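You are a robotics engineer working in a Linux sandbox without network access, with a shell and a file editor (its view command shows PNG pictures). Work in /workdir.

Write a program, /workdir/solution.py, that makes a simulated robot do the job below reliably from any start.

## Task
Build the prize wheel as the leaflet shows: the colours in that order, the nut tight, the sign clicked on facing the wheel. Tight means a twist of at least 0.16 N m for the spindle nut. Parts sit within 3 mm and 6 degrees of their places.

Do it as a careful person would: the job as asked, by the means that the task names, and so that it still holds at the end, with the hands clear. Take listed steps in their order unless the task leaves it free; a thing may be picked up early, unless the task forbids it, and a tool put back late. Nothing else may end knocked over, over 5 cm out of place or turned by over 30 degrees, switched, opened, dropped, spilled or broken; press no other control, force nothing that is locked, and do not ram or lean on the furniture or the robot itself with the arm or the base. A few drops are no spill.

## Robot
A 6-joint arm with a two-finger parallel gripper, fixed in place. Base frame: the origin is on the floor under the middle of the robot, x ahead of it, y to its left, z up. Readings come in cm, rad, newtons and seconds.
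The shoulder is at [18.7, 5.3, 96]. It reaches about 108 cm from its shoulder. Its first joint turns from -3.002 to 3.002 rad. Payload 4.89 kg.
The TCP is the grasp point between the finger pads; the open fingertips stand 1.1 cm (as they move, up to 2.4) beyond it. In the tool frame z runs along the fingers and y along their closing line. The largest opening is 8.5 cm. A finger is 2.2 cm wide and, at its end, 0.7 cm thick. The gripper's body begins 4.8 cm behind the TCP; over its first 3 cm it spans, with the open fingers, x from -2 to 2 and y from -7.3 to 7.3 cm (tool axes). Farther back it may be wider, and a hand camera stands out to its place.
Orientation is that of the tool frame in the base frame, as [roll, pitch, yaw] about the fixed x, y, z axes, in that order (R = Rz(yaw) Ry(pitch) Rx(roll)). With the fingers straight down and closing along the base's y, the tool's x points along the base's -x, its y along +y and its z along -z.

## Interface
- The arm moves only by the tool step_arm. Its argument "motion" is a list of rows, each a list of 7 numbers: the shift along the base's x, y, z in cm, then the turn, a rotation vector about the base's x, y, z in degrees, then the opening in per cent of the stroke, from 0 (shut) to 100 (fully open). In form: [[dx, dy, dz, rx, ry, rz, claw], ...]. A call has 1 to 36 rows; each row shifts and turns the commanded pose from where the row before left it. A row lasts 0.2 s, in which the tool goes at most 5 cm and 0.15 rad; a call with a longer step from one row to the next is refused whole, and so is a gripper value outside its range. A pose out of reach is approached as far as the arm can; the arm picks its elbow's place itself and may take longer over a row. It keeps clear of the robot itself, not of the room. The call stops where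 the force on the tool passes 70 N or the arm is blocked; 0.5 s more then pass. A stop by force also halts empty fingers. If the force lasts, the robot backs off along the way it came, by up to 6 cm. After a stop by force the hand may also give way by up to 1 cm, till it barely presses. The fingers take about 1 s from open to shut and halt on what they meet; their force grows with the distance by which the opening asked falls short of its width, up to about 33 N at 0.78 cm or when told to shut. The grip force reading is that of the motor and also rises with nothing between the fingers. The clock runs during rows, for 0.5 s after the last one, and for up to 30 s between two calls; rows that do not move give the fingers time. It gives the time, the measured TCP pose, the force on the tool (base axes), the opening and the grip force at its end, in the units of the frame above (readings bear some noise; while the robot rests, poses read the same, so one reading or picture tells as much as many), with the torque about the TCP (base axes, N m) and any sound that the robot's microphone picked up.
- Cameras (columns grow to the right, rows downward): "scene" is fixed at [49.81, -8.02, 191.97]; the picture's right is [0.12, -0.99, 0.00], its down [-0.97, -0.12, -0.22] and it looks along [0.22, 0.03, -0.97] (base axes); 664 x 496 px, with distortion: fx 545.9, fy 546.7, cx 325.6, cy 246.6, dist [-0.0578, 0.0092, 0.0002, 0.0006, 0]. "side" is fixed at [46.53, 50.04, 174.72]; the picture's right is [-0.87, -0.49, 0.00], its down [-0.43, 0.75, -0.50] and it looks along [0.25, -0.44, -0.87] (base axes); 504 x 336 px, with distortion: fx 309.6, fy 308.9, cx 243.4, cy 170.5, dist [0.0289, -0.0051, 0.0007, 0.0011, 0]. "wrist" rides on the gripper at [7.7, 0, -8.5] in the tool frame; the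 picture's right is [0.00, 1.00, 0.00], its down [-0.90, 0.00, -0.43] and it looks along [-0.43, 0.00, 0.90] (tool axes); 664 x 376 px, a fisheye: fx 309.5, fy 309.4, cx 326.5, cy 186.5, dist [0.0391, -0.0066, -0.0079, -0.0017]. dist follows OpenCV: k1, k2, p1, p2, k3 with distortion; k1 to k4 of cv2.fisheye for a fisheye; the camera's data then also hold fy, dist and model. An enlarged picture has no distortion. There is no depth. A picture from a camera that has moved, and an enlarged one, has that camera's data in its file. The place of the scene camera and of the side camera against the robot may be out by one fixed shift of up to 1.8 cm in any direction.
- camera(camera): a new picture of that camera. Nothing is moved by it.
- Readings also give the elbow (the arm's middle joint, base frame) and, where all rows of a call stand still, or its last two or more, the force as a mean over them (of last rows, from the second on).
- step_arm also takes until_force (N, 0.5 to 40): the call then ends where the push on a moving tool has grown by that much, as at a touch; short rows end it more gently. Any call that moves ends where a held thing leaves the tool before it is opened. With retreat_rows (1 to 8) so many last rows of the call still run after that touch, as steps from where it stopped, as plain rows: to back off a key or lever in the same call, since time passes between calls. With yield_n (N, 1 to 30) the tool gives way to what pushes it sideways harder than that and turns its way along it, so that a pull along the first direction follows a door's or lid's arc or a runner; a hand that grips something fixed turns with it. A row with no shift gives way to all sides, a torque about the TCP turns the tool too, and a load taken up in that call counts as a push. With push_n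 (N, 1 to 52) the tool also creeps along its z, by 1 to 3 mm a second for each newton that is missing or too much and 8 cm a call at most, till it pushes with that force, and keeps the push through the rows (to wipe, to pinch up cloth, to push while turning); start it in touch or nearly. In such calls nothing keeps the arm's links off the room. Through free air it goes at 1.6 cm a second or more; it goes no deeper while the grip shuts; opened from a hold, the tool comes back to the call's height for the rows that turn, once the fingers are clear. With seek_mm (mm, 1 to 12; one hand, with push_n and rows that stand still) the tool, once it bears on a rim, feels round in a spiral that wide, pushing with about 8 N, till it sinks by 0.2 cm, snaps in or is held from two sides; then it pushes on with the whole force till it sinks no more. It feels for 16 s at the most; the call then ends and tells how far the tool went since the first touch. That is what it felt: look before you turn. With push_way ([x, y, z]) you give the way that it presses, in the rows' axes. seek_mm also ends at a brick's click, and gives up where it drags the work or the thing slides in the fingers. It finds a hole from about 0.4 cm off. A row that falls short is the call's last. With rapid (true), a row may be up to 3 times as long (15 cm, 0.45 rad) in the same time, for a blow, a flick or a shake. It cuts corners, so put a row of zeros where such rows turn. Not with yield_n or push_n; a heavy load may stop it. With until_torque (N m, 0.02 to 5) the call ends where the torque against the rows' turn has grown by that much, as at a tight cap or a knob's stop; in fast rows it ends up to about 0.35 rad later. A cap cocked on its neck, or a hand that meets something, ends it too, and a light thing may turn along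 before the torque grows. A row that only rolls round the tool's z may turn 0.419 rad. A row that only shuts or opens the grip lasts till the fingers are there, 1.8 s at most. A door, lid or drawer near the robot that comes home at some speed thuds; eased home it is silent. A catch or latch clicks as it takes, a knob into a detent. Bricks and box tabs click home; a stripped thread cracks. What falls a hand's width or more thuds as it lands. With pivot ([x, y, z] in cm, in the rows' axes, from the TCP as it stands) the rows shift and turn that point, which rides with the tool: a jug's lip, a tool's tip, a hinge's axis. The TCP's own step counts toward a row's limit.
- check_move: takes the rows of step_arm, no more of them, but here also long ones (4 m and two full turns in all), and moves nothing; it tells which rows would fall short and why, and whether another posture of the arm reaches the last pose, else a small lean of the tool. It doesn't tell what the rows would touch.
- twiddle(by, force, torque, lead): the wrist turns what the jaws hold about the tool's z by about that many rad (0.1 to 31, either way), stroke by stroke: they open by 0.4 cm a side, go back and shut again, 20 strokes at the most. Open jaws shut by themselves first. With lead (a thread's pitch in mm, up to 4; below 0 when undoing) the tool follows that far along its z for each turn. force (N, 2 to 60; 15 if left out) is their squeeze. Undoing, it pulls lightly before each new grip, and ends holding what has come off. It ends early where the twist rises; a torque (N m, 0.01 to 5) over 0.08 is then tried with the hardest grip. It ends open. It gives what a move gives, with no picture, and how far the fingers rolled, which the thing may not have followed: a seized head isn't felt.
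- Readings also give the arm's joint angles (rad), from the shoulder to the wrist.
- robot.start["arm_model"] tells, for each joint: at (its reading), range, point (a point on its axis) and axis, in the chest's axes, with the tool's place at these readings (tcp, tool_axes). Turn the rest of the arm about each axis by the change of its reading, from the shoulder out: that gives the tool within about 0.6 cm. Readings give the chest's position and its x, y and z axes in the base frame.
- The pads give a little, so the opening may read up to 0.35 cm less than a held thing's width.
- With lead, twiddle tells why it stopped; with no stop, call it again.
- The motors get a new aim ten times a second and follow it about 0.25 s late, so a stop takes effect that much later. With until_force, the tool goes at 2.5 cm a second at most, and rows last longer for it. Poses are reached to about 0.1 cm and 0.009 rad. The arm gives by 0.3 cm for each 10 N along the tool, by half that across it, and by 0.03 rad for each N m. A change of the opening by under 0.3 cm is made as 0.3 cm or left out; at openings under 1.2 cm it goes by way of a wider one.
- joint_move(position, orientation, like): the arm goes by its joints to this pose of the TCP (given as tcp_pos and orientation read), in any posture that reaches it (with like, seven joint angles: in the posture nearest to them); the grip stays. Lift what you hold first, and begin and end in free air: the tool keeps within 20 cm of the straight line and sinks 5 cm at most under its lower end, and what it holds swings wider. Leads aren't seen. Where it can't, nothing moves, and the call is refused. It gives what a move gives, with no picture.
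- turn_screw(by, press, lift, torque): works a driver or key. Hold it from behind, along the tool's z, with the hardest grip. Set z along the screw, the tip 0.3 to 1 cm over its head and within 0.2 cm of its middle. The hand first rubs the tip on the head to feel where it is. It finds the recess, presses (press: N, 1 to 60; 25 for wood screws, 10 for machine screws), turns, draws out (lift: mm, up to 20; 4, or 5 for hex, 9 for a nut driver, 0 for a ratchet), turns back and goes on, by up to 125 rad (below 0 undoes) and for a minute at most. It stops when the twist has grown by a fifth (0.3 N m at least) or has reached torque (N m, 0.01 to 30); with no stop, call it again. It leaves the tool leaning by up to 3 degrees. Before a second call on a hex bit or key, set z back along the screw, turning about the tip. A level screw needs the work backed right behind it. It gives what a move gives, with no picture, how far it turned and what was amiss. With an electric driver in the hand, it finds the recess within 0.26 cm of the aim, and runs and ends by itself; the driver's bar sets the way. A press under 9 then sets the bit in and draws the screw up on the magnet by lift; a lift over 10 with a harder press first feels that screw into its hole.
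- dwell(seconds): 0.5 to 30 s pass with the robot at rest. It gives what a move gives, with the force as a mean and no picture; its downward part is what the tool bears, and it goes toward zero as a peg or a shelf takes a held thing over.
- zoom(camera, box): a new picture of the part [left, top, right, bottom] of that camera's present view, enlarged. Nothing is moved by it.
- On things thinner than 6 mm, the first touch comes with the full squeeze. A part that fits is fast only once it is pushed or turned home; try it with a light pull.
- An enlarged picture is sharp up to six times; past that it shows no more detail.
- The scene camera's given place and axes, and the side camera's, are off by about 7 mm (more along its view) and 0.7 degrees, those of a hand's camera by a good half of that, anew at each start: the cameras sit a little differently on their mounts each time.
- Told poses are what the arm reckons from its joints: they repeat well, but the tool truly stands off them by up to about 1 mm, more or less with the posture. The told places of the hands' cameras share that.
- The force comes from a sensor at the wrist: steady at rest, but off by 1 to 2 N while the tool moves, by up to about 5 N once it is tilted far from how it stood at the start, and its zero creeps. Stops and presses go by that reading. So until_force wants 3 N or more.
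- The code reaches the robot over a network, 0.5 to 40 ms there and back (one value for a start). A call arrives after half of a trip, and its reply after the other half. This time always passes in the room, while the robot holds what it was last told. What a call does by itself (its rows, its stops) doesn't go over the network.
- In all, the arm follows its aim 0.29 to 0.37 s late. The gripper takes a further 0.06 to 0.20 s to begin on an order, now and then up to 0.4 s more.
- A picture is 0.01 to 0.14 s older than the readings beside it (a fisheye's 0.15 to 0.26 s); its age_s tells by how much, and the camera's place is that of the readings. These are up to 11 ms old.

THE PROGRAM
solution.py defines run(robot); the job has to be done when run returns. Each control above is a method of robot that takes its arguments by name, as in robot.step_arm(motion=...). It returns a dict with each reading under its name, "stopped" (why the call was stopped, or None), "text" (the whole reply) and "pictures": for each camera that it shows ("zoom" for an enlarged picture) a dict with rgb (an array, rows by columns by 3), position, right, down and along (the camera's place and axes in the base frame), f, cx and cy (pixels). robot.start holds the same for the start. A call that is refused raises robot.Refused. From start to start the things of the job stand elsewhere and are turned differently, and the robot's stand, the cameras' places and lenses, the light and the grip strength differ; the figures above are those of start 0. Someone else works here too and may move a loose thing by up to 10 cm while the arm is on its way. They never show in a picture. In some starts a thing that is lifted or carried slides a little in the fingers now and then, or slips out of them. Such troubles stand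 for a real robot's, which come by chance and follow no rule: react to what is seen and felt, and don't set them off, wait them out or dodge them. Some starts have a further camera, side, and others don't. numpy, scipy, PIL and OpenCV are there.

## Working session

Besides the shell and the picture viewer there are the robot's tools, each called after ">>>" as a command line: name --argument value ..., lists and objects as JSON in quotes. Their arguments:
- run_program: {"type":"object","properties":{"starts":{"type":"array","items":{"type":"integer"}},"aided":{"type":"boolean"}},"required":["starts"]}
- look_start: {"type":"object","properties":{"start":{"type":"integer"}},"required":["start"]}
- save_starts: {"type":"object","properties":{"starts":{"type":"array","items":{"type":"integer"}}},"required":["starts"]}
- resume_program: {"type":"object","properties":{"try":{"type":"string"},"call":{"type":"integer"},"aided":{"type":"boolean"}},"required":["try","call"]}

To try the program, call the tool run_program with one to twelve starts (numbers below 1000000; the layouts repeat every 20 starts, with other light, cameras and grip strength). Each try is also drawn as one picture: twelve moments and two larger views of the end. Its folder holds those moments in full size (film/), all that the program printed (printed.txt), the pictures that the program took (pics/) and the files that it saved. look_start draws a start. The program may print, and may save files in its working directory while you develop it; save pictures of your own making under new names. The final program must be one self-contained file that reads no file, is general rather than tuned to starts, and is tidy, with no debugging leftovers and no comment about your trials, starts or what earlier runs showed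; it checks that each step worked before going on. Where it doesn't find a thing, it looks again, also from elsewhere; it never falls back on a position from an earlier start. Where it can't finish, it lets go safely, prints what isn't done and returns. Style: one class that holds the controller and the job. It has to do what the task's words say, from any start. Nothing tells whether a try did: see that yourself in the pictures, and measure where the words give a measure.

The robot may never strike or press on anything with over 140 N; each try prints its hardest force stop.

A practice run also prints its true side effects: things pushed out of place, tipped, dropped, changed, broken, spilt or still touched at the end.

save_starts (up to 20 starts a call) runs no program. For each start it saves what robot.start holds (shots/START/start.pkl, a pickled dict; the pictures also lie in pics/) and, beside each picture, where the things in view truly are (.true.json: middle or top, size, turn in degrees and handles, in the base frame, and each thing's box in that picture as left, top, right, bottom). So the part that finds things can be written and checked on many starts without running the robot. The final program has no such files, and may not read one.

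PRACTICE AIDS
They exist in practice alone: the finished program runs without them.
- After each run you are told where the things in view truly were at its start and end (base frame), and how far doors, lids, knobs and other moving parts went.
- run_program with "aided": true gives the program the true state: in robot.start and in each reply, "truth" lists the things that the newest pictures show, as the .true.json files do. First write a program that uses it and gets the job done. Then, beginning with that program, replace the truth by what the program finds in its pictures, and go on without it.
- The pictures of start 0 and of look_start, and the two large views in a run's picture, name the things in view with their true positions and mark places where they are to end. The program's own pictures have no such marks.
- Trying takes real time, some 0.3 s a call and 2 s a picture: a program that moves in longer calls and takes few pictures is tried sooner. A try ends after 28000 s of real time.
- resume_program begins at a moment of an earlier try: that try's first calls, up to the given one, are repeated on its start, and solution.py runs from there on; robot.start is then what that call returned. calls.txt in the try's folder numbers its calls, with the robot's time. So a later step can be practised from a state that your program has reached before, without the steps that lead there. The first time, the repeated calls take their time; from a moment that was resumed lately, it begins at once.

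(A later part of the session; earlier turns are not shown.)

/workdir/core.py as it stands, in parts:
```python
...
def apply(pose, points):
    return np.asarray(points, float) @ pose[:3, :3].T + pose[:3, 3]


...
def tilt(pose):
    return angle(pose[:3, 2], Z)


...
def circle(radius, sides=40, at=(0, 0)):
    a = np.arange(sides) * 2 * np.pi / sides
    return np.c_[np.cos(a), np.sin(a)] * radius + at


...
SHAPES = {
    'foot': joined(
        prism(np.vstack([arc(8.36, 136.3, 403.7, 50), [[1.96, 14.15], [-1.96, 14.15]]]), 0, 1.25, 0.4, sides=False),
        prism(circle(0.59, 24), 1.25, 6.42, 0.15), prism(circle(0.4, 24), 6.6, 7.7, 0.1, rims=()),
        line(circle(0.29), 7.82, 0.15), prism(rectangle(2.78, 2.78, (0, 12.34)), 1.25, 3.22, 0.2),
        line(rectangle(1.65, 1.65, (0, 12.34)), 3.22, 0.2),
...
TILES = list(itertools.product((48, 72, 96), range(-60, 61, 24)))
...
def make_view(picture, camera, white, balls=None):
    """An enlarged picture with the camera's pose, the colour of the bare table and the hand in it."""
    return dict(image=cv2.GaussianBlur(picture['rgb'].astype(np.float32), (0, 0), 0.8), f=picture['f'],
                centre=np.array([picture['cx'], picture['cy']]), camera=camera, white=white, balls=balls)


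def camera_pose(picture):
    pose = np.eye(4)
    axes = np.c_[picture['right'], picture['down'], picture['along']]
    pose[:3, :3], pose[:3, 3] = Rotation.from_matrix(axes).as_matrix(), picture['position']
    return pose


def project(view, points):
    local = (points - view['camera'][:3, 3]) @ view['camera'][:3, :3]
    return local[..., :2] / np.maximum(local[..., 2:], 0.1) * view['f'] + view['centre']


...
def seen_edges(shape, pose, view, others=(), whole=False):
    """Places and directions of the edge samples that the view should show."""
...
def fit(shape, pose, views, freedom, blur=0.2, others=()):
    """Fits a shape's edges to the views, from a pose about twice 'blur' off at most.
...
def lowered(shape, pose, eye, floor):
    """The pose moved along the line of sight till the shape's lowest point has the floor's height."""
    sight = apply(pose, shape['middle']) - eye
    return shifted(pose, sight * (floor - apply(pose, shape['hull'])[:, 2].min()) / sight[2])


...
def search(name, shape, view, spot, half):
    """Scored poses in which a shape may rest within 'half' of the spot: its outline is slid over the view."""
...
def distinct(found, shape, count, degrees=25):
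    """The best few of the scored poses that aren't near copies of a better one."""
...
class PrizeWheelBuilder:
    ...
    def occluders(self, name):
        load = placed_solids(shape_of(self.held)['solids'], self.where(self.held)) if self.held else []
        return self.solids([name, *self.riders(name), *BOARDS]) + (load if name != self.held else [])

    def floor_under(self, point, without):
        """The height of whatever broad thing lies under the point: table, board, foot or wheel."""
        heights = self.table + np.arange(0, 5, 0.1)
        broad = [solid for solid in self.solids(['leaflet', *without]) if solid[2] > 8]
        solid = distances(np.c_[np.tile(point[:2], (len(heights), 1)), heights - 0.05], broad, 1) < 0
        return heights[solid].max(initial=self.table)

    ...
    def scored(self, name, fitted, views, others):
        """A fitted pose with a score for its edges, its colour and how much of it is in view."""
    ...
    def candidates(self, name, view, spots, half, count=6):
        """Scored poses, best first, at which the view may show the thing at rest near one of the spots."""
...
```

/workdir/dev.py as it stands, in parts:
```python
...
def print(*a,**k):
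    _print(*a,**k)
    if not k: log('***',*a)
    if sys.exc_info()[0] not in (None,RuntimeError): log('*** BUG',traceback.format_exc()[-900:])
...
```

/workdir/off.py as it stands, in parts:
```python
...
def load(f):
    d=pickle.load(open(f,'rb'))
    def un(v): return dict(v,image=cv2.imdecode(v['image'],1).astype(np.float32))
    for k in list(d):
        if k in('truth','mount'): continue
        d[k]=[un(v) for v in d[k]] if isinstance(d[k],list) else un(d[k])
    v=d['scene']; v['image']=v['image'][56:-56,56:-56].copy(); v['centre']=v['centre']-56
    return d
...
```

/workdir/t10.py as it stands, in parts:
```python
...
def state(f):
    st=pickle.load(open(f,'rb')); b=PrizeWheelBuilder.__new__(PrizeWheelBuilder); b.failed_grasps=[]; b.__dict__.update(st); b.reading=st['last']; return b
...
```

```bash
cd /workdir && cat src/70_job.py; cat dev.py; cat lv.py l2.sh rs.sh e0.py
```

```text
    # ------------------------------------------------------------ the job

    def name_the_sides(self, name):
        """Settles which way round a part counts where its shape alone doesn't tell."""
        pose = self.where(name)
        if name in ('collar', 'arrow') and tilt(pose) > 90:
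            self.put(name, nudged(pose, np.r_[0, 0, 0, np.pi * pose[:3, 1]], self.middle(name)))
        elif name == 'wheel' and self.nearest_seat(name)[1] > 1:
            self.put(name, pose @ turned(Z, -45 * round(heading(pose[:3, 1]) / 45)))
        elif name == 'sign' and tilt(pose) < 45:
            yaw = wrapped(heading(pose[:3, 1]) - heading(self.middle(name) - self.shoulder), 180)
            view = self.look_at(self.middle(name), 5.5, 20, 26, yaw)
            sees_front = apply(inverse(pose), view['camera'][:3, 3])[1] < 0
            if (lettering(view, pose) > 0.04) != sees_front:
                self.put(name, pose @ turned(Z, 180))

    def nearest_seat(self, name):
        """The seat that a part is nearest to, and its distance aside, its height over it and its turn."""
        own, middle = inverse(self.where(SEATS[kind(name)][0])) @ self.where(name), shape_of(name)['middle']
        seat = min(self.seats_for(name), key=lambda seat: np.linalg.norm(turn_between(own, seat)))
        if name in ON_SPINDLE:
            seat = frame(seat[:3, 3]) @ turned(Z, heading(own[:3, 0]))
        off = apply(own, middle) - apply(seat, middle)
        return seat, np.hypot(*off[:2]), off[2], np.degrees(np.linalg.norm(turn_between(own, seat)))

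    def try_seat(self, name, views):
        """Near its seat a part's edges can be mixed up with its neighbours', so the seat itself is tried too."""
        seat, aside, _, turn = self.nearest_seat(name)
        if aside < 1 and turn < 15:
            shape, others = shape_of(name), self.occluders(name)
            starts = self.where(SEATS[kind(name)][0]) @ seat, self.where(name)
            seated, found = (fit(shape, start, views, (0.05, 0.02, 0.7, 1.5), 0.06, others) for start in starts)
            if seated[1].mean() > found[1].mean() - 0.06:
                self.put(name, seated[0])

    def step(self, name):
        """Looks at a part and takes it one step nearer to its place; tells whether it was there already."""
        carrier, _, entry, _ = SEATS[kind(name)]
        views = self.locate(name)
        if carrier != 'foot' and np.linalg.norm(self.middle(name) - self.middle(carrier)) < 8:
            self.track(carrier, views)
        self.name_the_sides(name)
        self.try_seat(name, views)
        seat, aside, above, turn = self.nearest_seat(name)
        if np.hypot(aside, above) < 0.27 and turn < 5 and (name in self.fastened or name not in ('nut', 'sign')):
            self.seats[name] = carrier, seat
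            return True
        if name not in WEDGES and aside < 0.4 and above < entry - 0.3 and turn < 8:
            grip = self.best_grip(name, self.where(name), [(0, self.where(name))], True)[1]
            if grip is None:
                raise RuntimeError(f'there is no way to grip the {name}')
            self.grab(name, grip, views)
            self.push_home(name, seat)
        else:
            grip, goal, final = self.plan(name)
            self.grab(name, grip, views)
            self.lift()
            if not final:
                self.set_down(goal)
                return False
            self.insert(name, inverse(self.where(carrier)) @ goal)
        if name == 'nut':
            self.tighten()
        self.release()
        return False

    def true_up(self):
        """Turns the wheel by a peg till the first colour is at the pointer; tells whether it was there already."""
        views = [self.look_at(self.middle('wheel'), 12, 27)]
        if not self.track('wheel', views):
            self.locate('foot')
            return False
        off, axle = heading(self.seats['wheel'][1][:3, 0]), self.where('wheel')[:3, 3]
        if abs(off) < 3:
            return True
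        for name in sorted(self.order, key=lambda name: -np.linalg.norm(self.middle(name) - self.middle('post'))):
            grip = self.best_grip(name, self.where(name), [(0, self.where(name))], True)[1]
            if grip:
                self.grab(name, grip, views)
                self.held, start = None, self.aim
                turns = np.radians(np.linspace(0, np.clip(-off, -25, 25), 6))
                self.move([nudged(start, np.r_[0, 0, 0, turn * Z], axle) for turn in turns], pace=0.4, until_force=8)
                self.put('wheel', self.aim @ inverse(start) @ self.where('wheel'))
                self.release()
                break
        return False

    def recover(self):
        """Frees the hand after a setback."""
        self.unsure = True
        self.failed_grasps += [] if self.grasp is None else [self.grasp]
        try:
            if self.held:
                self.set_aside()
            else:
                self.move([shifted(self.aim, 3 * Z)], pace=1)
        except Exception as trouble:
            print(f'Setback: {trouble}.')
            if self.held:
                self.press(self.aim[2, 3] - self.table, 4, 0.5)
                self.release()

    def persist(self, action, tries):
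        """Repeats an action till it reports success."""
        self.grasp, self.failed_grasps = None, []
        for _ in range(tries):
            try:
                if action():
                    return True
            except Exception as trouble:
                print(f'Setback: {trouble}.')
                self.recover()
        return False

    def build(self):
        """Does the job and returns what isn't done."""
        if not self.persist(self.survey, 3):
            return 'the parts and the leaflet could not be made out, so nothing is built'
        parts = ['collar', 'wheel', *self.order, 'cover', 'nut', 'post', 'arrow', 'sign']
        for done, name in enumerate(parts):
            if not self.persist(lambda: self.step(name), 14):
                return 'not fitted: ' + ', '.join(parts[done:])
        if not self.persist(self.true_up, 10):
            return f'the wheel is not turned with {self.order[0]} at the pointer'
        return None

    def stand_clear(self):
        self.travel(turned(Z, -78) @ shifted(FINGERS_DOWN, [46, 0, self.table + 36]))
        return True


def run(robot):
    builder = PrizeWheelBuilder(robot)
    missing = builder.build()
    builder.persist(builder.stand_clear, 2)
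    print(f'Not done: {missing}.' if missing else 'The prize wheel is built.')
import pickle, time, sys, traceback
TN={'prize wheel foot':'foot','spinning wheel':'wheel','bearing collar':'collar','hub cover':'cover','spindle nut':'nut','pointer post':'post','pointer arrow':'arrow','prize wheel sign':'sign',**{c+' prize wedge':c for c in WEDGES}}
np.set_printoptions(precision=2,suppress=True,linewidth=200)
LOG=open('log.txt','w')
def log(*a): print(*a,file=LOG,flush=True)
_print=print
def print(*a,**k):
    _print(*a,**k)
    if not k: log('***',*a)
    if sys.exc_info()[0] not in (None,RuntimeError): log('*** BUG',traceback.format_exc()[-900:])
class Spy:
    def __init__(s,r): s.r=r; s.start=r.start; s.Refused=r.Refused; s.n=0; s.truth={}; s.see(r.start); s.last=r.start
    def see(s,rep):
        for t in rep.get('truth') or []:
            if t['name'] in TN: s.truth[TN[t['name']]]=t
    def __getattr__(s,k):
        def call(**a):
            rep=getattr(s.r,k)(**a); s.n+=1; s.see(rep)
            if k not in('zoom','camera','check_move'):
                o={x:y for x,y in a.items() if x!='motion'}
                extra=' '.join(l for l in rep['text'].split('\n') if not l.startswith(STD)).replace('the force on the tool changed by as much as was asked; the commanded pose now lies on the row\'s line, as far along as the tool got','force')[:300]
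                if (o and o not in({'until_force':6},{'until_force':12})) or rep['stopped'] or extra:
                    log('   #%d'%s.n,k[:4],' '.join('%s=%s'%x for x in o.items() if x[0]!='push_way'),'p',np.array(rep['tcp_pos']),'f',np.array(rep['ft_force']),'gap',rep['finger_gap'],'|',extra)
            return rep
        return call
STD=('clock','tcp_pos','orientation','ft_force','torque','finger_','joint','elbow','chest','truth','mean force')
def log_(*a): _print(*a,file=LOG,flush=True)
log=log_
Core=PrizeWheelBuilder
class Dev(Core):
    def err(s,name):
        t=s.robot.truth.get(name)
        if not t or name not in s.poses: return ''
        return 'err %s tilt %.1f/%d'%(s.middle(name)-t['centre'],tilt(s.where(name)),t['tilt'])
    def snapshot(s,*a):
        s.view=super().snapshot(*a); return s.view
    def shot(s,tag,name,view=None):
        view=view or s.view
        im=np.clip(view['image'],0,255).astype(np.uint8).copy()
        if name in s.poses:
            for x,y in project(view,seen_edges(s.model(name),s.where(name),view,s.occluders(name))[0]): cv2.circle(im,(int(round(x)),int(round(y))),1,(255,0,255),-1)
        cv2.imwrite('d%03d_%s_%s.jpg'%(s.robot.n,tag,name.replace(' ','')),im[...,::-1])
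    def refit(s,name,views,freedom,blur=0.15):
        before=s.where(name); sup=fit(s.model(name),before,views,freedom,blur,s.occluders(name))[1]
        ok=super().refit(name,views,freedom,blur); s.shot('refit',name)
        if not ok or sup[-1]<.7: log('  #%d refit'%s.robot.n,name,ok,sup,s.err(name))
        return ok
    def measure_load(s):
        name=s.held; before=s.where(name)
        try: super().measure_load()
        finally:
            s.shot('load',name); sup=[fit(shape_of(name),p,[s.view],(1e-3,)*4,0.02)[1][0] for p in (before,s.where(name))]
            log('  #%d load'%s.robot.n,name,np.array(sup),'moved',s.middle(name)-apply(before,shape_of(name)['middle']),np.degrees(turn_between(before,s.where(name))).round(1),s.err(name))
    def track(s,name,views):
        before=s.where(name); ok=super().track(name,views); s.shot('track',name)
        sup=fit(s.model(name),s.where(name),views,(1e-3,)*4,0.02,s.occluders(name))[1]
        log('  #%d track'%s.robot.n,name,ok,sup,'moved',s.where(name)[:3,3]-before[:3,3],np.degrees(turn_between(before,s.where(name))).round(1),s.err(name))
        return ok
    def recognise(s,name,view,spot,half):
        ok=super().recognise(name,view,spot,half)
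        if not ok or half>2.5: log('  #%d recognise'%s.robot.n,name,ok,spot,half,s.err(name)); s.shot('rec',name,view)
        return ok
    def hunt(s,name,views,spot,half):
        t0=time.time(); ok=super().hunt(name,views,spot,half); log('  #%d hunt'%s.robot.n,name,ok,s.err(name),'%.0fs'%(time.time()-t0)); s.shot('hunt',name,views[0]); return ok
    def settle(s,*a):
        r=super().settle(*a); s.score=r[0]; return r
    def locate(s,name):
        v=super().locate(name); s.shot('loc',name)
        near=''
        if name!='foot':
            n=s.nearest_seat(name)[1:]
            if n[0]<3: near='aside %.2f above %.2f turn %.1f'%n
        log('  #%d located'%s.robot.n,name,'%.2f'%s.score,s.middle(name).round(1),s.err(name),near)
        return v
    def name_the_sides(s,name):
        super().name_the_sides(name)
        if name=='sign' and tilt(s.where(name))<45: s.shot('face',name); log('  lettering %.3f yaw %.0f true %s'%(lettering(s.view,s.where(name)),heading(s.where(name)[:3,0]),s.robot.truth.get(name,{}).get('yaw')))
    def try_seat(s,name,views):
        seat,aside,above,turn=s.nearest_seat(name)
        if aside<1:
            sup=[fit(shape_of(name),p,views,(0.05, 0.02, 0.7, 1.5),0.06,s.occluders(name))[1].mean() for p in (s.where(SEATS[kind(name)][0])@seat,s.where(name))]
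        super().try_seat(name,views)
        if aside<1: log('  seat',name,np.array(sup),'before',np.array([aside,above,turn]),'after',np.array(s.nearest_seat(name)[1:]))
    def plan(s,name):
        t0=time.time(); g,goal,final=super().plan(name)
        if g[0]>.8 or not final: log('  plan',name,final,'price %.2f width %.2f tool tilt %.0f -> %.0f  %.1fs'%(g[0],g[2],angle(-(s.where(name)@g[1])[:3,2],Z),angle(-(goal@g[1])[:3,2],Z),time.time()-t0),goal[:3,3])
        return g,goal,final
    def push_home(s,name,seat):
        ok=super().push_home(name,seat); log('  #%d pushed'%s.robot.n,name,ok,'short %.2f'%s.short); return ok
    def shortfall(s,*a):
        s.short=super().shortfall(*a); return s.short
    def true_up(s):
        s.dump(); r=super().true_up(); log('#%d true_up'%s.robot.n,r,'%.1f'%heading(s.seats['wheel'][1][:3,0])); return r
    def survey(s):
        super().survey(); log('#%d survey table %.2f'%(s.robot.n,s.table),s.order)
        for n in s.robot.truth:
            if n not in s.poses: log('   missing',n)
            elif np.linalg.norm(s.middle(n)-s.robot.truth[n]['centre'])>1.2: log('   ',n,s.err(n))
        return True
    def step(s,name):
        s.dump(); log('#%d step %s t=%.0f'%(s.robot.n,name,s.reading['clock']))
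        return super().step(name)
    def dump(s):
        s.lenses={k:dict(v,rgb=v['rgb'].shape) for k,v in s.robot.start['pictures'].items()}; s.last={k:v for k,v in s.reading.items() if k not in('pictures','truth')}
        pickle.dump({k:v for k,v in s.__dict__.items() if k not in('robot','reading','view','sides','rng')},open('state%03d.pkl'%s.robot.n,'wb'))
    def move(s,poses,pace=4.5,rest=2,**o):
        r=super().move(poses,pace,rest,**o); d=s.aim[:3,3]-s.tool()[:3,3]; a=np.degrees(turn_between(s.tool(),s.aim))
        if rest>=2 and not o and (np.linalg.norm(d)>.15 or np.linalg.norm(a)>.8): log('     #%d aim-tool'%s.robot.n,d,a,len(poses))
        return r
def begin(robot):
    spy=Spy(robot)
    if 'STATE' not in globals(): return Dev(spy)
    import base64
    st=pickle.loads(base64.b64decode(STATE)); b=Dev.__new__(Dev); b.width=0; b.failed_grasps=[]; b.fastened=set(); b.unsure=False; b.sides=itertools.cycle(VIEW_PAIRS); b.__dict__.update(st)
    b.robot=spy; spy.n=CALL; spy.start=dict(robot.start,pictures={k:dict(v,rgb=np.zeros(v['rgb'],np.uint8)) for k,v in st['lenses'].items()})
    if 'tcp_pos' not in robot.start: b.reading=st['last']
    else: b.reading=robot.start
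    b.survey=lambda: True
    step=b.step; b.__class__=type('Resumed',(Dev,),dict(survey=lambda s:True,step=lambda s,n: n in s.seats or Dev.step(s,n))); del b.survey
    return b
PrizeWheelBuilder=begin
#!/usr/bin/env python3
# anomalies in dev logs
import sys,re,glob
import numpy as np
for d in sys.argv[1:]:
    print('=====',d)
    L=open(d+'/log.txt').read().split('\n'); steps={}
    for l in L:
        m=re.match(r'#(\d+) step (\w+) t',l)
        if m: steps.setdefault(m[2],[]).append(int(m[1])); continue
        show=l.startswith(('***','    ')) and not l.startswith('    #') or 'False' in l and 'plan sign' not in l or 'left the tool' in l or 'aim-tool' in l or 'limit' in l or 'thud' in l or 'missing' in l or 'blocked' in l
        m=re.search(r'err \[([^\]]*)\] tilt ([\d.]+)/(\d+)',l)
        if m and 'recognise' not in l:
            e=np.array(m[1].split(),float)
            if np.abs(e[:2]).max()>.17 or abs(e[2]+.06)>.2 or abs(float(m[2])-int(m[3]))>2.6: show=True
        m=re.search(r'load.*moved \[([^\]]*)\]',l)
        if m and np.abs(np.array(m[1].split(),float)).max()>.25: show=True
        m=re.search(r'seat \w+ \[([^\]]*)\] before \[([^\]]*)\]',l)
        if m:
            a,b=(np.array(x.split(),float) for x in (m[1],m[2]))
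            if a[0]<.62 or a[0]<a[1]-.04 or np.hypot(*b[:2])>.25 or b[2]>4.5: show=True
        if 'seek' in l: l=re.sub(r' p \[.*touch:','',l)[:75]; show=True
        if 'survey' in l and "['red', 'white', 'blue', 'yellow', 'green', 'pink', 'black', 'orange']" not in l: show=True
        if show: print(re.sub(r' +',' ',l)[:165])
    print('steps',{k:v for k,v in steps.items() if len(v)!=2})
grep -v -E '^   #[0-9]+ step until' $1/log.txt | sed 's/  */ /g' | cut -c1-${2:-150}
#!/bin/bash
# rs.sh runs/NNN_startK CALL exp.py
cd /workdir
python3 -c "
import base64,sys
print('STATE=%r;CALL=%d'%(base64.b64encode(open('$1/state%03d.pkl'%int('$2'),'rb').read()),int('$2')))" > /tmp/state.py
./mk.sh /tmp/state.py dev.py $3
```

```bash
cd /workdir && cat rv.py t10.py t23.py t24.py ed.py e0.py; ls runs | tail -30; bash l2.sh runs/035_start41 | head -30; df -h /workdir | tail -1
```

```text
from t10 import *
import json,glob,os
from PIL import Image
def view_of(b,run,call,gap=2.2):
    zs=[int(l.split()[0]) for l in open(run+'/calls.txt') if l.split()[-1]=='zoom']
    fs=sorted(glob.glob(run+'/pics/*zoom.png')); f=fs[zs.index(call)]
    p=json.load(open(f[:-3]+'json')); p['rgb']=np.array(Image.open(f).convert('RGB'))
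    tool=camera_pose(p)@inverse(b.mount); balls=hand_balls(gap); balls[:,:3]=apply(tool,balls[:,:3])
    return dict(make_view(p,b.wrist_camera(tool),b.white['wrist'],balls),tool=tool)
def parts(b,name,views):
    sc,pose=b.settle(name,b.where(name),views); shape=b.model(name); others=b.occluders(name)
    sup=fit(shape,pose,views,[1e-3]*4,0.02,others)[1]
    shown=max(len(seen_edges(shape,pose,v,others)[0])/len(seen_edges(shape,pose,v,whole=True)[0]) for v in views)
    peg=fit(PEG,pose,views,[0.01]*4,0.03,others+placed_solids(shape['solids'][:1],pose))[1] if name in WEDGES else None
    tones=[tone(colour_at(v,shown_spots(shape_of(name),pose,v['camera'][:3,3])[0][shown_spots(shape_of(name),pose,v['camera'][:3,3])[1]>.1]),v['white']) for v in views]
    print(name,'%.2f'%sc,'sup',sup,'shown %.2f'%shown,'col',np.array([colour_match(name,pose,v,others) for v in views]),'peg',peg,tones[0])
if __name__=='__main__':
  import re
  for run in sorted(glob.glob('runs/032_start*')):
    for l in open(run+'/log.txt'):
        m=re.search(r'#(\d+) located (\w+) (0\.[56]\d)',l)
        if m and m[2]!='foot':
            n=int(m[1]); f=run+'/state%03d.pkl'%(n-4)
            if not os.path.exists(f): continue
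            b=state(f); parts(b,m[2],[view_of(b,run,n-2),view_of(b,run,n)])
import pickle,sys,time
from core import *
np.set_printoptions(precision=2,suppress=True,linewidth=200)
def state(f):
    st=pickle.load(open(f,'rb')); b=PrizeWheelBuilder.__new__(PrizeWheelBuilder); b.failed_grasps=[]; b.__dict__.update(st); b.reading=st['last']; return b
if __name__=='__main__':
    import glob
    b=state(sorted(glob.glob('runs/017_start0/state*.pkl'))[-1])
    p=b.where('sign'); print(p, b.middle('sign'),b.free_spots('sign'))
    sol=b.solids(['sign'])
    for g in GRIPS['sign']:
        t=p@g[1]
        if t[2,2]<-.4: print('%.1f'%g[0],t[:3,3],t[:3,2],t[:3,0],'%.2f %.2f'%(b.clearance(t,g[2],sol),b.clearance(t,g[2]+1.4,sol)),b.grip_cost(p,g,sol,1.4)) if b.clearance(t,g[2],sol)>-9 else None
    t0=time.time(); g,goal,fin=b.plan('sign'); print(g,goal,fin,time.time()-t0)
    b.poses['sign']=goal
    t0=time.time(); g,goal,fin=b.plan('sign'); print(g,goal,fin,time.time()-t0,b.poses['sign']@g[1],goal@g[1])
import re,glob,numpy as np,collections
T=collections.defaultdict(list);F=collections.defaultdict(list)
for f in glob.glob('runs/03[3-9]_start*/log.txt')+glob.glob('runs/04*_start*/log.txt'):
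    for l in open(f):
        m=re.search(r'located (\w+) (\S+) \[[^\]]*\] err \[([^\]]*)\] tilt (\S+)/(\d+)',l)
        if m:
            k=m[1] if m[1] in 'cover nut collar arrow sign post foot wheel'.split() else 'wedge'
            (T if np.linalg.norm(np.array(m[3].split(),float))<1 else F)[k].append((float(m[2]),int(m[5])))
for k in T: print(k,'true',sorted(T[k])[:7],'false',sorted(F[k])[-5:])
from rv import *
run='runs/035_start44'; b=state(run+'/state126.pkl'); v=view_of(b,run,143,3.1); vl=view_of(b,run,142,3.1)
b.held='wheel'; t=v['tool']; b.reading=dict(b.reading,tcp_pos=t[:3,3],orientation=Rotation.from_matrix(t[:3,:3]).as_euler('xyz'))
g=shifted(turned(Z,10),t[:3,3]-[0,0,3.7]); g=max((fit(SHAPES['wheel'],g@turned(Z,a),[vl],(1,1,5,10),.4) for a in range(0,45,5)),key=lambda f:f[1][0]); print(g[1]); b.grasp=inverse(g[0])@t
shape,others,pose=b.model('foot'),b.occluders('foot'),b.where('foot')
for fr,bl in (((.3,.002,.02,3),.2),((.3,.002,.02,.01),.2),((.1,.002,.02,.01),.1),((.05,.002,.02,.01),.06),((1e-3,)*4,.02)):
    p,s,_=fit(shape,pose,[v],fr,bl,others); print(fr,s,(p-pose)[:3,3])
for sp in range(-6,7,2):
    p,s,_=fit(shape,pose@turned(Z,sp),[v],(.3,.002,.02,3),.2,others); print(sp,s,(p-pose)[:3,3])
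p,s,_=fit(shape,pose,[v],(.3,.002,.02,.01),.2,others)
ims=[]
for q in (pose,p):
    im=cv2.resize(v['image'].astype(np.uint8),None,fx=2,fy=2,interpolation=cv2.INTER_CUBIC)
    for x,y in project(v,seen_edges(shape,q,v,others)[0]): cv2.circle(im,(int(2*x+.5),int(2*y+.5)),1,(255,0,255),-1)
    ims.append(im[:450,:,::-1])
cv2.imwrite('a.jpg',np.vstack(ims)); print(v['camera'],v['tool'],v['f'],v['centre'])
import json
for f in sorted(glob.glob(run+'/pics/14[23]*true*')): print(f,[(t['name'],t['centre'],t['tilt']) for t in json.load(open(f))['things'] if 'foot' in t['name'] or 'collar' in t['name']])
def sub(f,a,b,n=1):
    s=open(f).read(); assert a in s,(f,a); open(f,'w').write(s.replace(a,b,n))
def between(f,a,b,new):
    s=open(f).read(); i=s.index(a); j=s.index(b,i) if b else len(s); open(f,'w').write(s[:i]+new+s[j:])
G,M,V,A,F,H,J=['src/%s.py'%n for n in('10_geometry','20_models','30_vision','40_arm','50_find','60_handle','70_job')]

026_start14
026_start15
027_start16
027_start17
027_start18
027_start19
028_start10
029_start12
030_start14
031_start15
032_start20
032_start30
032_start32
032_start34
032_start35
032_start36
032_start37
032_start38
032_start39
033_start41
033_start42
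033_start43
033_start44
033_start45
033_start50
034_start43
035_start41
035_start44
035_start45
035_start50
 #29 located foot 0.61 [66.4 0.4 78.9] err [-0.02 -0.01 -0.05] tilt 0.1/0 
#39 survey table 74.93 ['red', 'white', 'blue', 'yellow', 'green', 'pink', 'black', 'orange']
 cover err [ 20.54 -87.5 0.82] tilt 83.3/14
#39 step collar t=63
 #44 located collar 0.89 [61.7 51.2 75.7] err [ 0.02 0.11 -0.11] tilt 0.4/0 
*** DROP collar [63.3 31.9 81.4] 10/26
*** Setback: the collar has slipped out of the fingers.
#54 step collar t=128
 #58 hunt collar True err [ 0.03 0.02 -0.13] tilt 0.7/0 7s
 #62 located collar 0.97 [63. 32. 77.2] err [ 0. 0.04 -0.11] tilt 0.9/0 
 plan collar True price 1.10 width 3.20 tool tilt 1 -> 0 0.9s [63.48 0.45 76.13]
 #70 load collar [0.7 0.98] moved [-0.06 -0. 0.01] [0.4 0.2 0.3] err [-0.05 0.03 -0.15] tilt 0.6/1
 #71 track foot True [0.76] moved [-0.1 0.02 0. ] [-0. 0. -0.] err [-0.11 0.01 -0.12] tilt 0.0/0
 #73 pushed collar True short -0.01
#75 step collar t=172
 #79 located collar 0.85 [63.5 0.4 77. ] err [ 0.03 0.03 -0.04] tilt 4.9/0 aside 0.14 above 0.03 turn 4.9
 seat collar [0.9 0.87] before [0.14 0.03 4.89] after [ 0.08 -0.02 0.59]
#79 step wheel t=177
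 #83 located wheel 0.95 [63.4 27.3 77.3] err [ 0.01 -0.01 -0.08] tilt 0.2/0 
*** DROP wheel [74.5 4.1 86.7] 13/16
*** Setback: the wheel has slipped out of the fingers.
#93 step wheel t=202
 #97 hunt wheel True err [ 0.04 0.04 -0.07] tilt 15.0/15 10s
 #101 located wheel 0.94 [74.5 4.5 78.9] err [ 0.01 0.08 -0.07] tilt 14.9/15 
 #109 load wheel [0.81 0.87] moved [-0.01 0.02 0.01] [ 0.1 -0.1 -0. ] err [-0.05 0.06 -0.07] tilt 0.0/0
 #110 track foot True [0.82] moved [ 0.07 -0.04 0. ] [-0. 0. -0.] err [-0.04 -0.02 -0.12] tilt 0.0/0
 #113 pushed wheel True short 0.02
#115 step wheel t=254
 #119 located wheel 0.92 [63.5 0.4 79.2] err [-0. 0.04 -0.09] tilt 0.2/0 aside 0.04 above -0.01 turn 0.2
 seat wheel [0.93 0.93] before [ 0.04 -0.01 0.17] after [ 0.04 -0.01 0.17]
/dev/vda        252G  5.7G   76G   7% /
```

```bash
cd /workdir && ls runs/035_start41 | head -20; ls runs/035_start41/pics | head -40; ls shots; sed -n 1,40p runs/035_start41/calls.txt | cut -c1-100; cat t11.py | head -40
```

```text
calls.txt
d029_loc_foot.jpg
d044_loc_collar.jpg
d047_refit_collar.jpg
d058_hunt_collar.jpg
d062_loc_collar.jpg
d065_refit_collar.jpg
d070_load_collar.jpg
d071_track_foot.jpg
d079_loc_collar.jpg
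d083_loc_wheel.jpg
d086_refit_wheel.jpg
d097_hunt_wheel.jpg
d101_loc_wheel.jpg
d104_refit_wheel.jpg
d109_load_wheel.jpg
d110_track_foot.jpg
d119_loc_wheel.jpg
d123_loc_red.jpg
d126_refit_red.jpg
000_scene.json
000_scene.png
000_side.json
000_side.png
000_wrist.json
000_wrist.png
003_zoom.json
003_zoom.png
004_zoom.json
004_zoom.png
005_zoom.json
005_zoom.png
006_zoom.json
006_zoom.png
007_zoom.json
007_zoom.png
008_zoom.json
008_zoom.png
009_zoom.json
009_zoom.png
010_zoom.json
010_zoom.png
011_zoom.json
011_zoom.png
015_zoom.json
015_zoom.png
017_zoom.json
017_zoom.png
020_zoom.json
020_zoom.png
022_zoom.json
022_zoom.png
025_zoom.json
025_zoom.png
028_zoom.json
028_zoom.png
030_zoom.json
030_zoom.png
033_zoom.json
033_zoom.png
0
1
10
11
12
13
14
15
16
17
18
19
2
3
4
5
6
7
8
9
1 7.1 s step_arm
2 7.2 s zoom
3 7.2 s zoom
4 7.2 s zoom
5 7.3 s zoom
6 7.3 s zoom
7 7.3 s zoom
8 7.3 s zoom
9 7.4 s zoom
10 7.4 s zoom
11 23.6 s step_arm
12 26.7 s step_arm
13 26.7 s zoom
14 28.4 s step_arm
15 28.4 s zoom
16 30.7 s step_arm
17 30.8 s zoom
18 34.9 s step_arm
19 34.9 s zoom
20 37.9 s step_arm
21 37.9 s zoom
22 44.8 s step_arm
23 44.8 s zoom
24 47.6 s step_arm
25 47.6 s zoom
26 52.9 s step_arm
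27 52.9 s zoom
28 55.9 s step_arm
29 55.9 s zoom
30 63.4 s step_arm
31 63.5 s zoom
32 63.5 s zoom
33 63.5 s zoom
34 63.6 s zoom
35 63.6 s zoom
36 63.6 s zoom
37 63.7 s zoom
38 63.7 s zoom
39 63.7 s zoom
40 101.6 s step_arm
from t10 import *
import glob
fs=sorted(glob.glob('runs/020_start2/state*.pkl'))
b=state(fs[14]); name=[n for n in b.order if n not in b.seats][1]; print(name)
g,goal,fin=b.plan(name); b.aim=shifted(b.where(name)@g[1],2.5*Z); b.held=name; b.grasp=g[1]; b.tool=lambda:b.aim; b.reading['finger_gap']=1.2
t0=time.time(); p=b.route(shifted(goal@g[1],3.8*Z)); print(time.time()-t0); print(np.array([q[:3,3] for q in p]).T)
b.held=None
t0=time.time(); p=b.route(turned(Z,78)@shifted(FINGERS_DOWN,[46,0,111])); print(time.time()-t0); print(np.array([q[:3,3] for q in p]).T[2])
```

```bash
cd /workdir && cat > sv.py <<'E'
from rv import *
def overview_of(b,run,first):
    zs=[int(l.split()[0]) for l in open(run+'/calls.txt') if l.split()[-1]=='zoom']
    fs=sorted(glob.glob(run+'/pics/*zoom.png')); lens=json.load(open(run+'/pics/000_scene.json'))
    size, scale = np.array([664,496]), 2.8
    size=np.array(Image.open(run+'/pics/000_scene.png').size)
    whole = dict(rgb=None, f=lens['f'] * scale, cx=lens['cx'] * scale, cy=lens['cy'] * scale)
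    canvas = np.zeros((*(size[::-1] * scale).astype(int), 3), np.uint8)
    for c in range(first,first+9):
        f=fs[zs.index(c)]; tile=json.load(open(f[:-3]+'json')); tile['rgb']=np.array(Image.open(f).convert('RGB'))
        ratio = whole['f'] / tile['f']
        warp = np.array([[ratio, 0, whole['cx'] - ratio * tile['cx']], [0, ratio, whole['cy'] - ratio * tile['cy']]])
        cv2.warpAffine(tile['rgb'], warp, canvas.shape[1::-1], canvas, cv2.INTER_LINEAR, cv2.BORDER_TRANSPARENT)
    return make_view(dict(whole, rgb=canvas), b.lens_error['scene'] @ camera_pose(lens), b.white['scene'])
if __name__=='__main__':
    run='runs/035_start41'; b=state(run+'/state039.pkl'); v=overview_of(b,run,31)
    b.poses.pop('post'); b.poses.pop('nut'); b.poses.pop('cover')
    im=v['image'].astype(np.uint8).copy()
    for sc,p in b.candidates('cover',v,TILES,12,10):
        print('%.2f'%sc,apply(p,SHAPES['cover']['middle']),tilt(p))
        for x,y in project(v,seen_edges(SHAPES['cover'],p,v)[0]): cv2.circle(im,(int(x),int(y)),1,(255,0,255),-1)
    cv2.imwrite('a.jpg',cv2.resize(im[...,::-1],None,fx=.7,fy=.7,interpolation=cv2.INTER_AREA))
E
python3 sv.py; grep -n cover runs/035_start41/log.txt | cut -c1-150 | head -30
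```

```text
0.58 [ 65.74 -48.    77.42] 83.29698826595087
0.49 [65.92 55.91 77.42] 85.70980392276395
0.49 [ 65.86 -55.11  77.42] 85.45187548624087
0.45 [ 68.42 -16.87  77.42] 91.34735100062181
0.44 [65.93 48.27 77.42] 80.9982576178455
0.44 [48.9  -8.15 77.42] 87.03801289753343
0.40 [ 68.33 -16.79  77.42] 86.48457022254493
0.40 [46.71 -8.46 77.42] 88.58486872477862
3:    cover err [ 20.54 -87.5    0.82] tilt 83.3/14
137:#353 step cover t=795
138:  #361 hunt cover False err [ 20.54 -87.5    0.82] tilt 83.3/14 10s
139:  #363 recognise cover True [ 65.74 -48.    77.42] 12 err [ 27.16 -83.79   0.35] tilt 98.1/14
140:  #369 hunt cover False err [ 20.54 -87.5    0.82] tilt 83.3/14 10s
141:  #373 hunt cover True err [ 20.11 -93.64   6.56] tilt 91.6/14 11s
142:  #390 recognise cover True [70.68 -5.78 77.42] 3 err [ 24.2  -45.13   4.82] tilt 90.2/14
143:  #394 recognise cover True [ 65.86 -55.14  77.42] 3 err [ 21.97 -94.67   0.9 ] tilt 81.7/14
144:  #399 recognise cover True [65.92 55.91 77.42] 3 err [21.96 15.58  0.81] tilt 82.5/14
145:  #403 recognise cover False [62.78 10.98 77.42] 3 err [ 20.54 -87.5    0.82] tilt 83.3/14
146:  #405 recognise cover True [73.05  4.62 77.42] 3 err [ 29.32 -36.63   0.9 ] tilt 89.4/14
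147:  #407 located cover 0.71 [75.2  2.5 73.8] err [ 29.98 -36.99  -2.84] tilt 88.2/14 
148:*** Setback: there is no way to grip the cover.
149:#408 step cover t=966
150:  #412 hunt cover True err [ 38.34 -32.91   3.37] tilt 75.3/14 8s
151:  #418 recognise cover True [75.18  2.51 73.76] 12 err [ 29.82 -36.81  -2.8 ] tilt 92.1/14
152:  #420 located cover 0.67 [75.   2.7 73.5] err [ 29.83 -36.8   -3.09] tilt 92.2/14 
153:*** Setback: there is no way to grip the cover.
154:#421 step cover t=1024
155:  #425 hunt cover True err [ 39.03 -45.43   1.85] tilt 75.1/14 7s
156:  #431 recognise cover True [75.03  2.7  73.51] 12 err [ 29.83 -36.8   -3.07] tilt 91.9/14
157:  #433 located cover 0.67 [75.2  2.6 73.4] err [ 30.04 -36.91  -3.2 ] tilt 88.1/14 
158:*** Setback: there is no way to grip the cover.
159:#434 step cover t=1082
160:  #438 hunt cover False err [ 30.04 -36.91  -3.2 ] tilt 88.1/14 12s
161:  #440 recognise cover True [75.24  2.59 73.4 ] 12 err [ 29.79 -36.77  -3.11] tilt 91.8/14
162:  #442 located cover 0.61 [75.   2.7 73.3] err [ 29.77 -36.75  -3.27] tilt 91.7/14 
163:*** Setback: there is no way to grip the cover.
164:#443 step cover t=1136
165:  #447 hunt cover True err [ 40.18 -37.91   4.64] tilt 89.8/14 8s
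```

View /workdir/a.jpg

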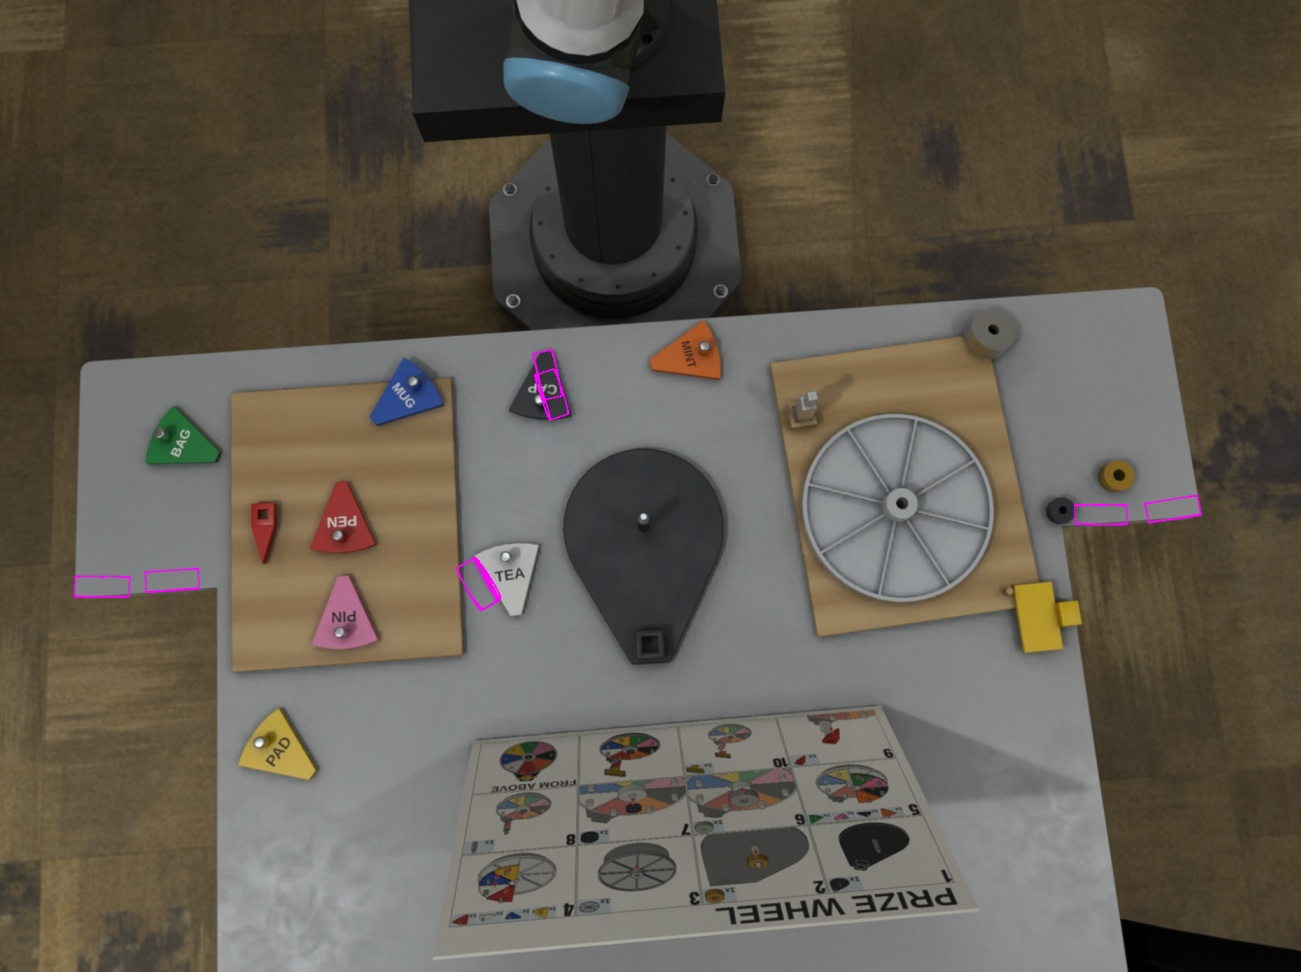

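```bash
cd /workdir && cat > t25.py <<'E'
from sv import *
run='runs/035_start41'; b=state(run+'/state039.pkl'); v=overview_of(b,run,31)
b.poses.pop('post'); b.poses.pop('nut'); b.poses.pop('cover')
sh=SHAPES['cover']; found=[]
for spot in TILES: found+=search('cover',sh,v,np.r_[spot,b.floor_under(np.array(spot),[])],12)
for sc,p in distinct(found,sh,40):
    m=apply(p,sh['middle']); fl=b.floor_under(m,[]); q=lowered(sh,p,v['camera'][:3,3],fl); oth=b.occluders('cover')
    s2,q=b.scored('cover',fit(sh,q,[v],(1.5,.03,12,10),.25,oth),[v],oth)
    print('%.2f'%sc,m,'%.0f'%tilt(p),'%.2f %.0f'%(s2,tilt(q)))
E
python3 t25.py
```

```text
1.05 [97.08 16.08 77.42] 90 0.00 90
1.03 [97.08 16.08 77.42] 90 0.00 90
1.02 [ 68.28 -16.92  77.42] 90 0.50 91
1.01 [ 69.72 -16.2   77.42] 90 0.48 93
1.00 [47.16 -8.16 77.42] 90 0.44 89
0.99 [65.64 49.08 77.42] 90 0.34 80
0.99 [ 65.64 -54.72  77.42] 90 0.54 85
0.99 [65.76 55.56 77.42] 90 0.55 86
0.98 [48.72 -7.8  77.42] 90 0.48 87
0.98 [65.76 48.   78.42] 90 0.49 81
0.97 [ 68.28 -16.92  77.42] 90 0.45 86
0.97 [102.48   8.52  77.42] 90 0.00 90
0.97 [102.36   8.64  77.42] 90 0.00 90
0.97 [ 65.64 -48.    77.42] 90 0.65 83
0.97 [65.64 49.08 77.42] 90 0.28 99
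0.96 [ 65.76 -47.88  78.42] 90 0.65 83
0.96 [ 65.76 -46.08  78.42] 90 0.66 83
0.96 [97.56 -9.6  77.42] 90 0.00 90
0.96 [102.36  20.16  77.42] 90 0.00 90
0.96 [102.36  20.16  77.42] 90 0.00 90
0.96 [66.72 -8.4  77.42] 90 0.49 96
0.95 [82.8  18.12 77.42] 90 0.54 92
0.95 [65.64 50.76 77.42] 90 0.57 97
0.95 [47.4  -8.04 77.42] 90 0.49 91
0.95 [ 69.72 -16.2   77.42] 90 0.39 86
0.95 [97.56 -9.6  77.42] 90 0.00 90
0.94 [ 65.64 -54.72  77.42] 90 0.41 95
0.94 [82.8  13.44 77.42] 90 0.23 88
0.94 [64.32 22.68 77.42] 90 0.61 89
0.94 [45.   39.72 76.83] 0 0.74 14
0.94 [75.96  4.44 77.42] 90 0.66 88
0.94 [82.92 -3.24 77.42] 90 0.44 92
0.93 [ 69.24 -12.84  77.42] 90 0.70 84
0.93 [82.92 -8.4  77.42] 90 0.55 92
0.93 [72.12  6.6  77.42] 90 0.66 88
0.93 [ 91.8  -20.28  77.42] 90 0.01 90
0.93 [65.76 48.   78.42] 90 0.32 99
0.93 [60.   31.56 78.32] 90 0.25 79
0.93 [ 67.2  -11.88  77.42] 90 0.51 78
0.93 [72.   27.24 78.42] 90 0.55 89
```

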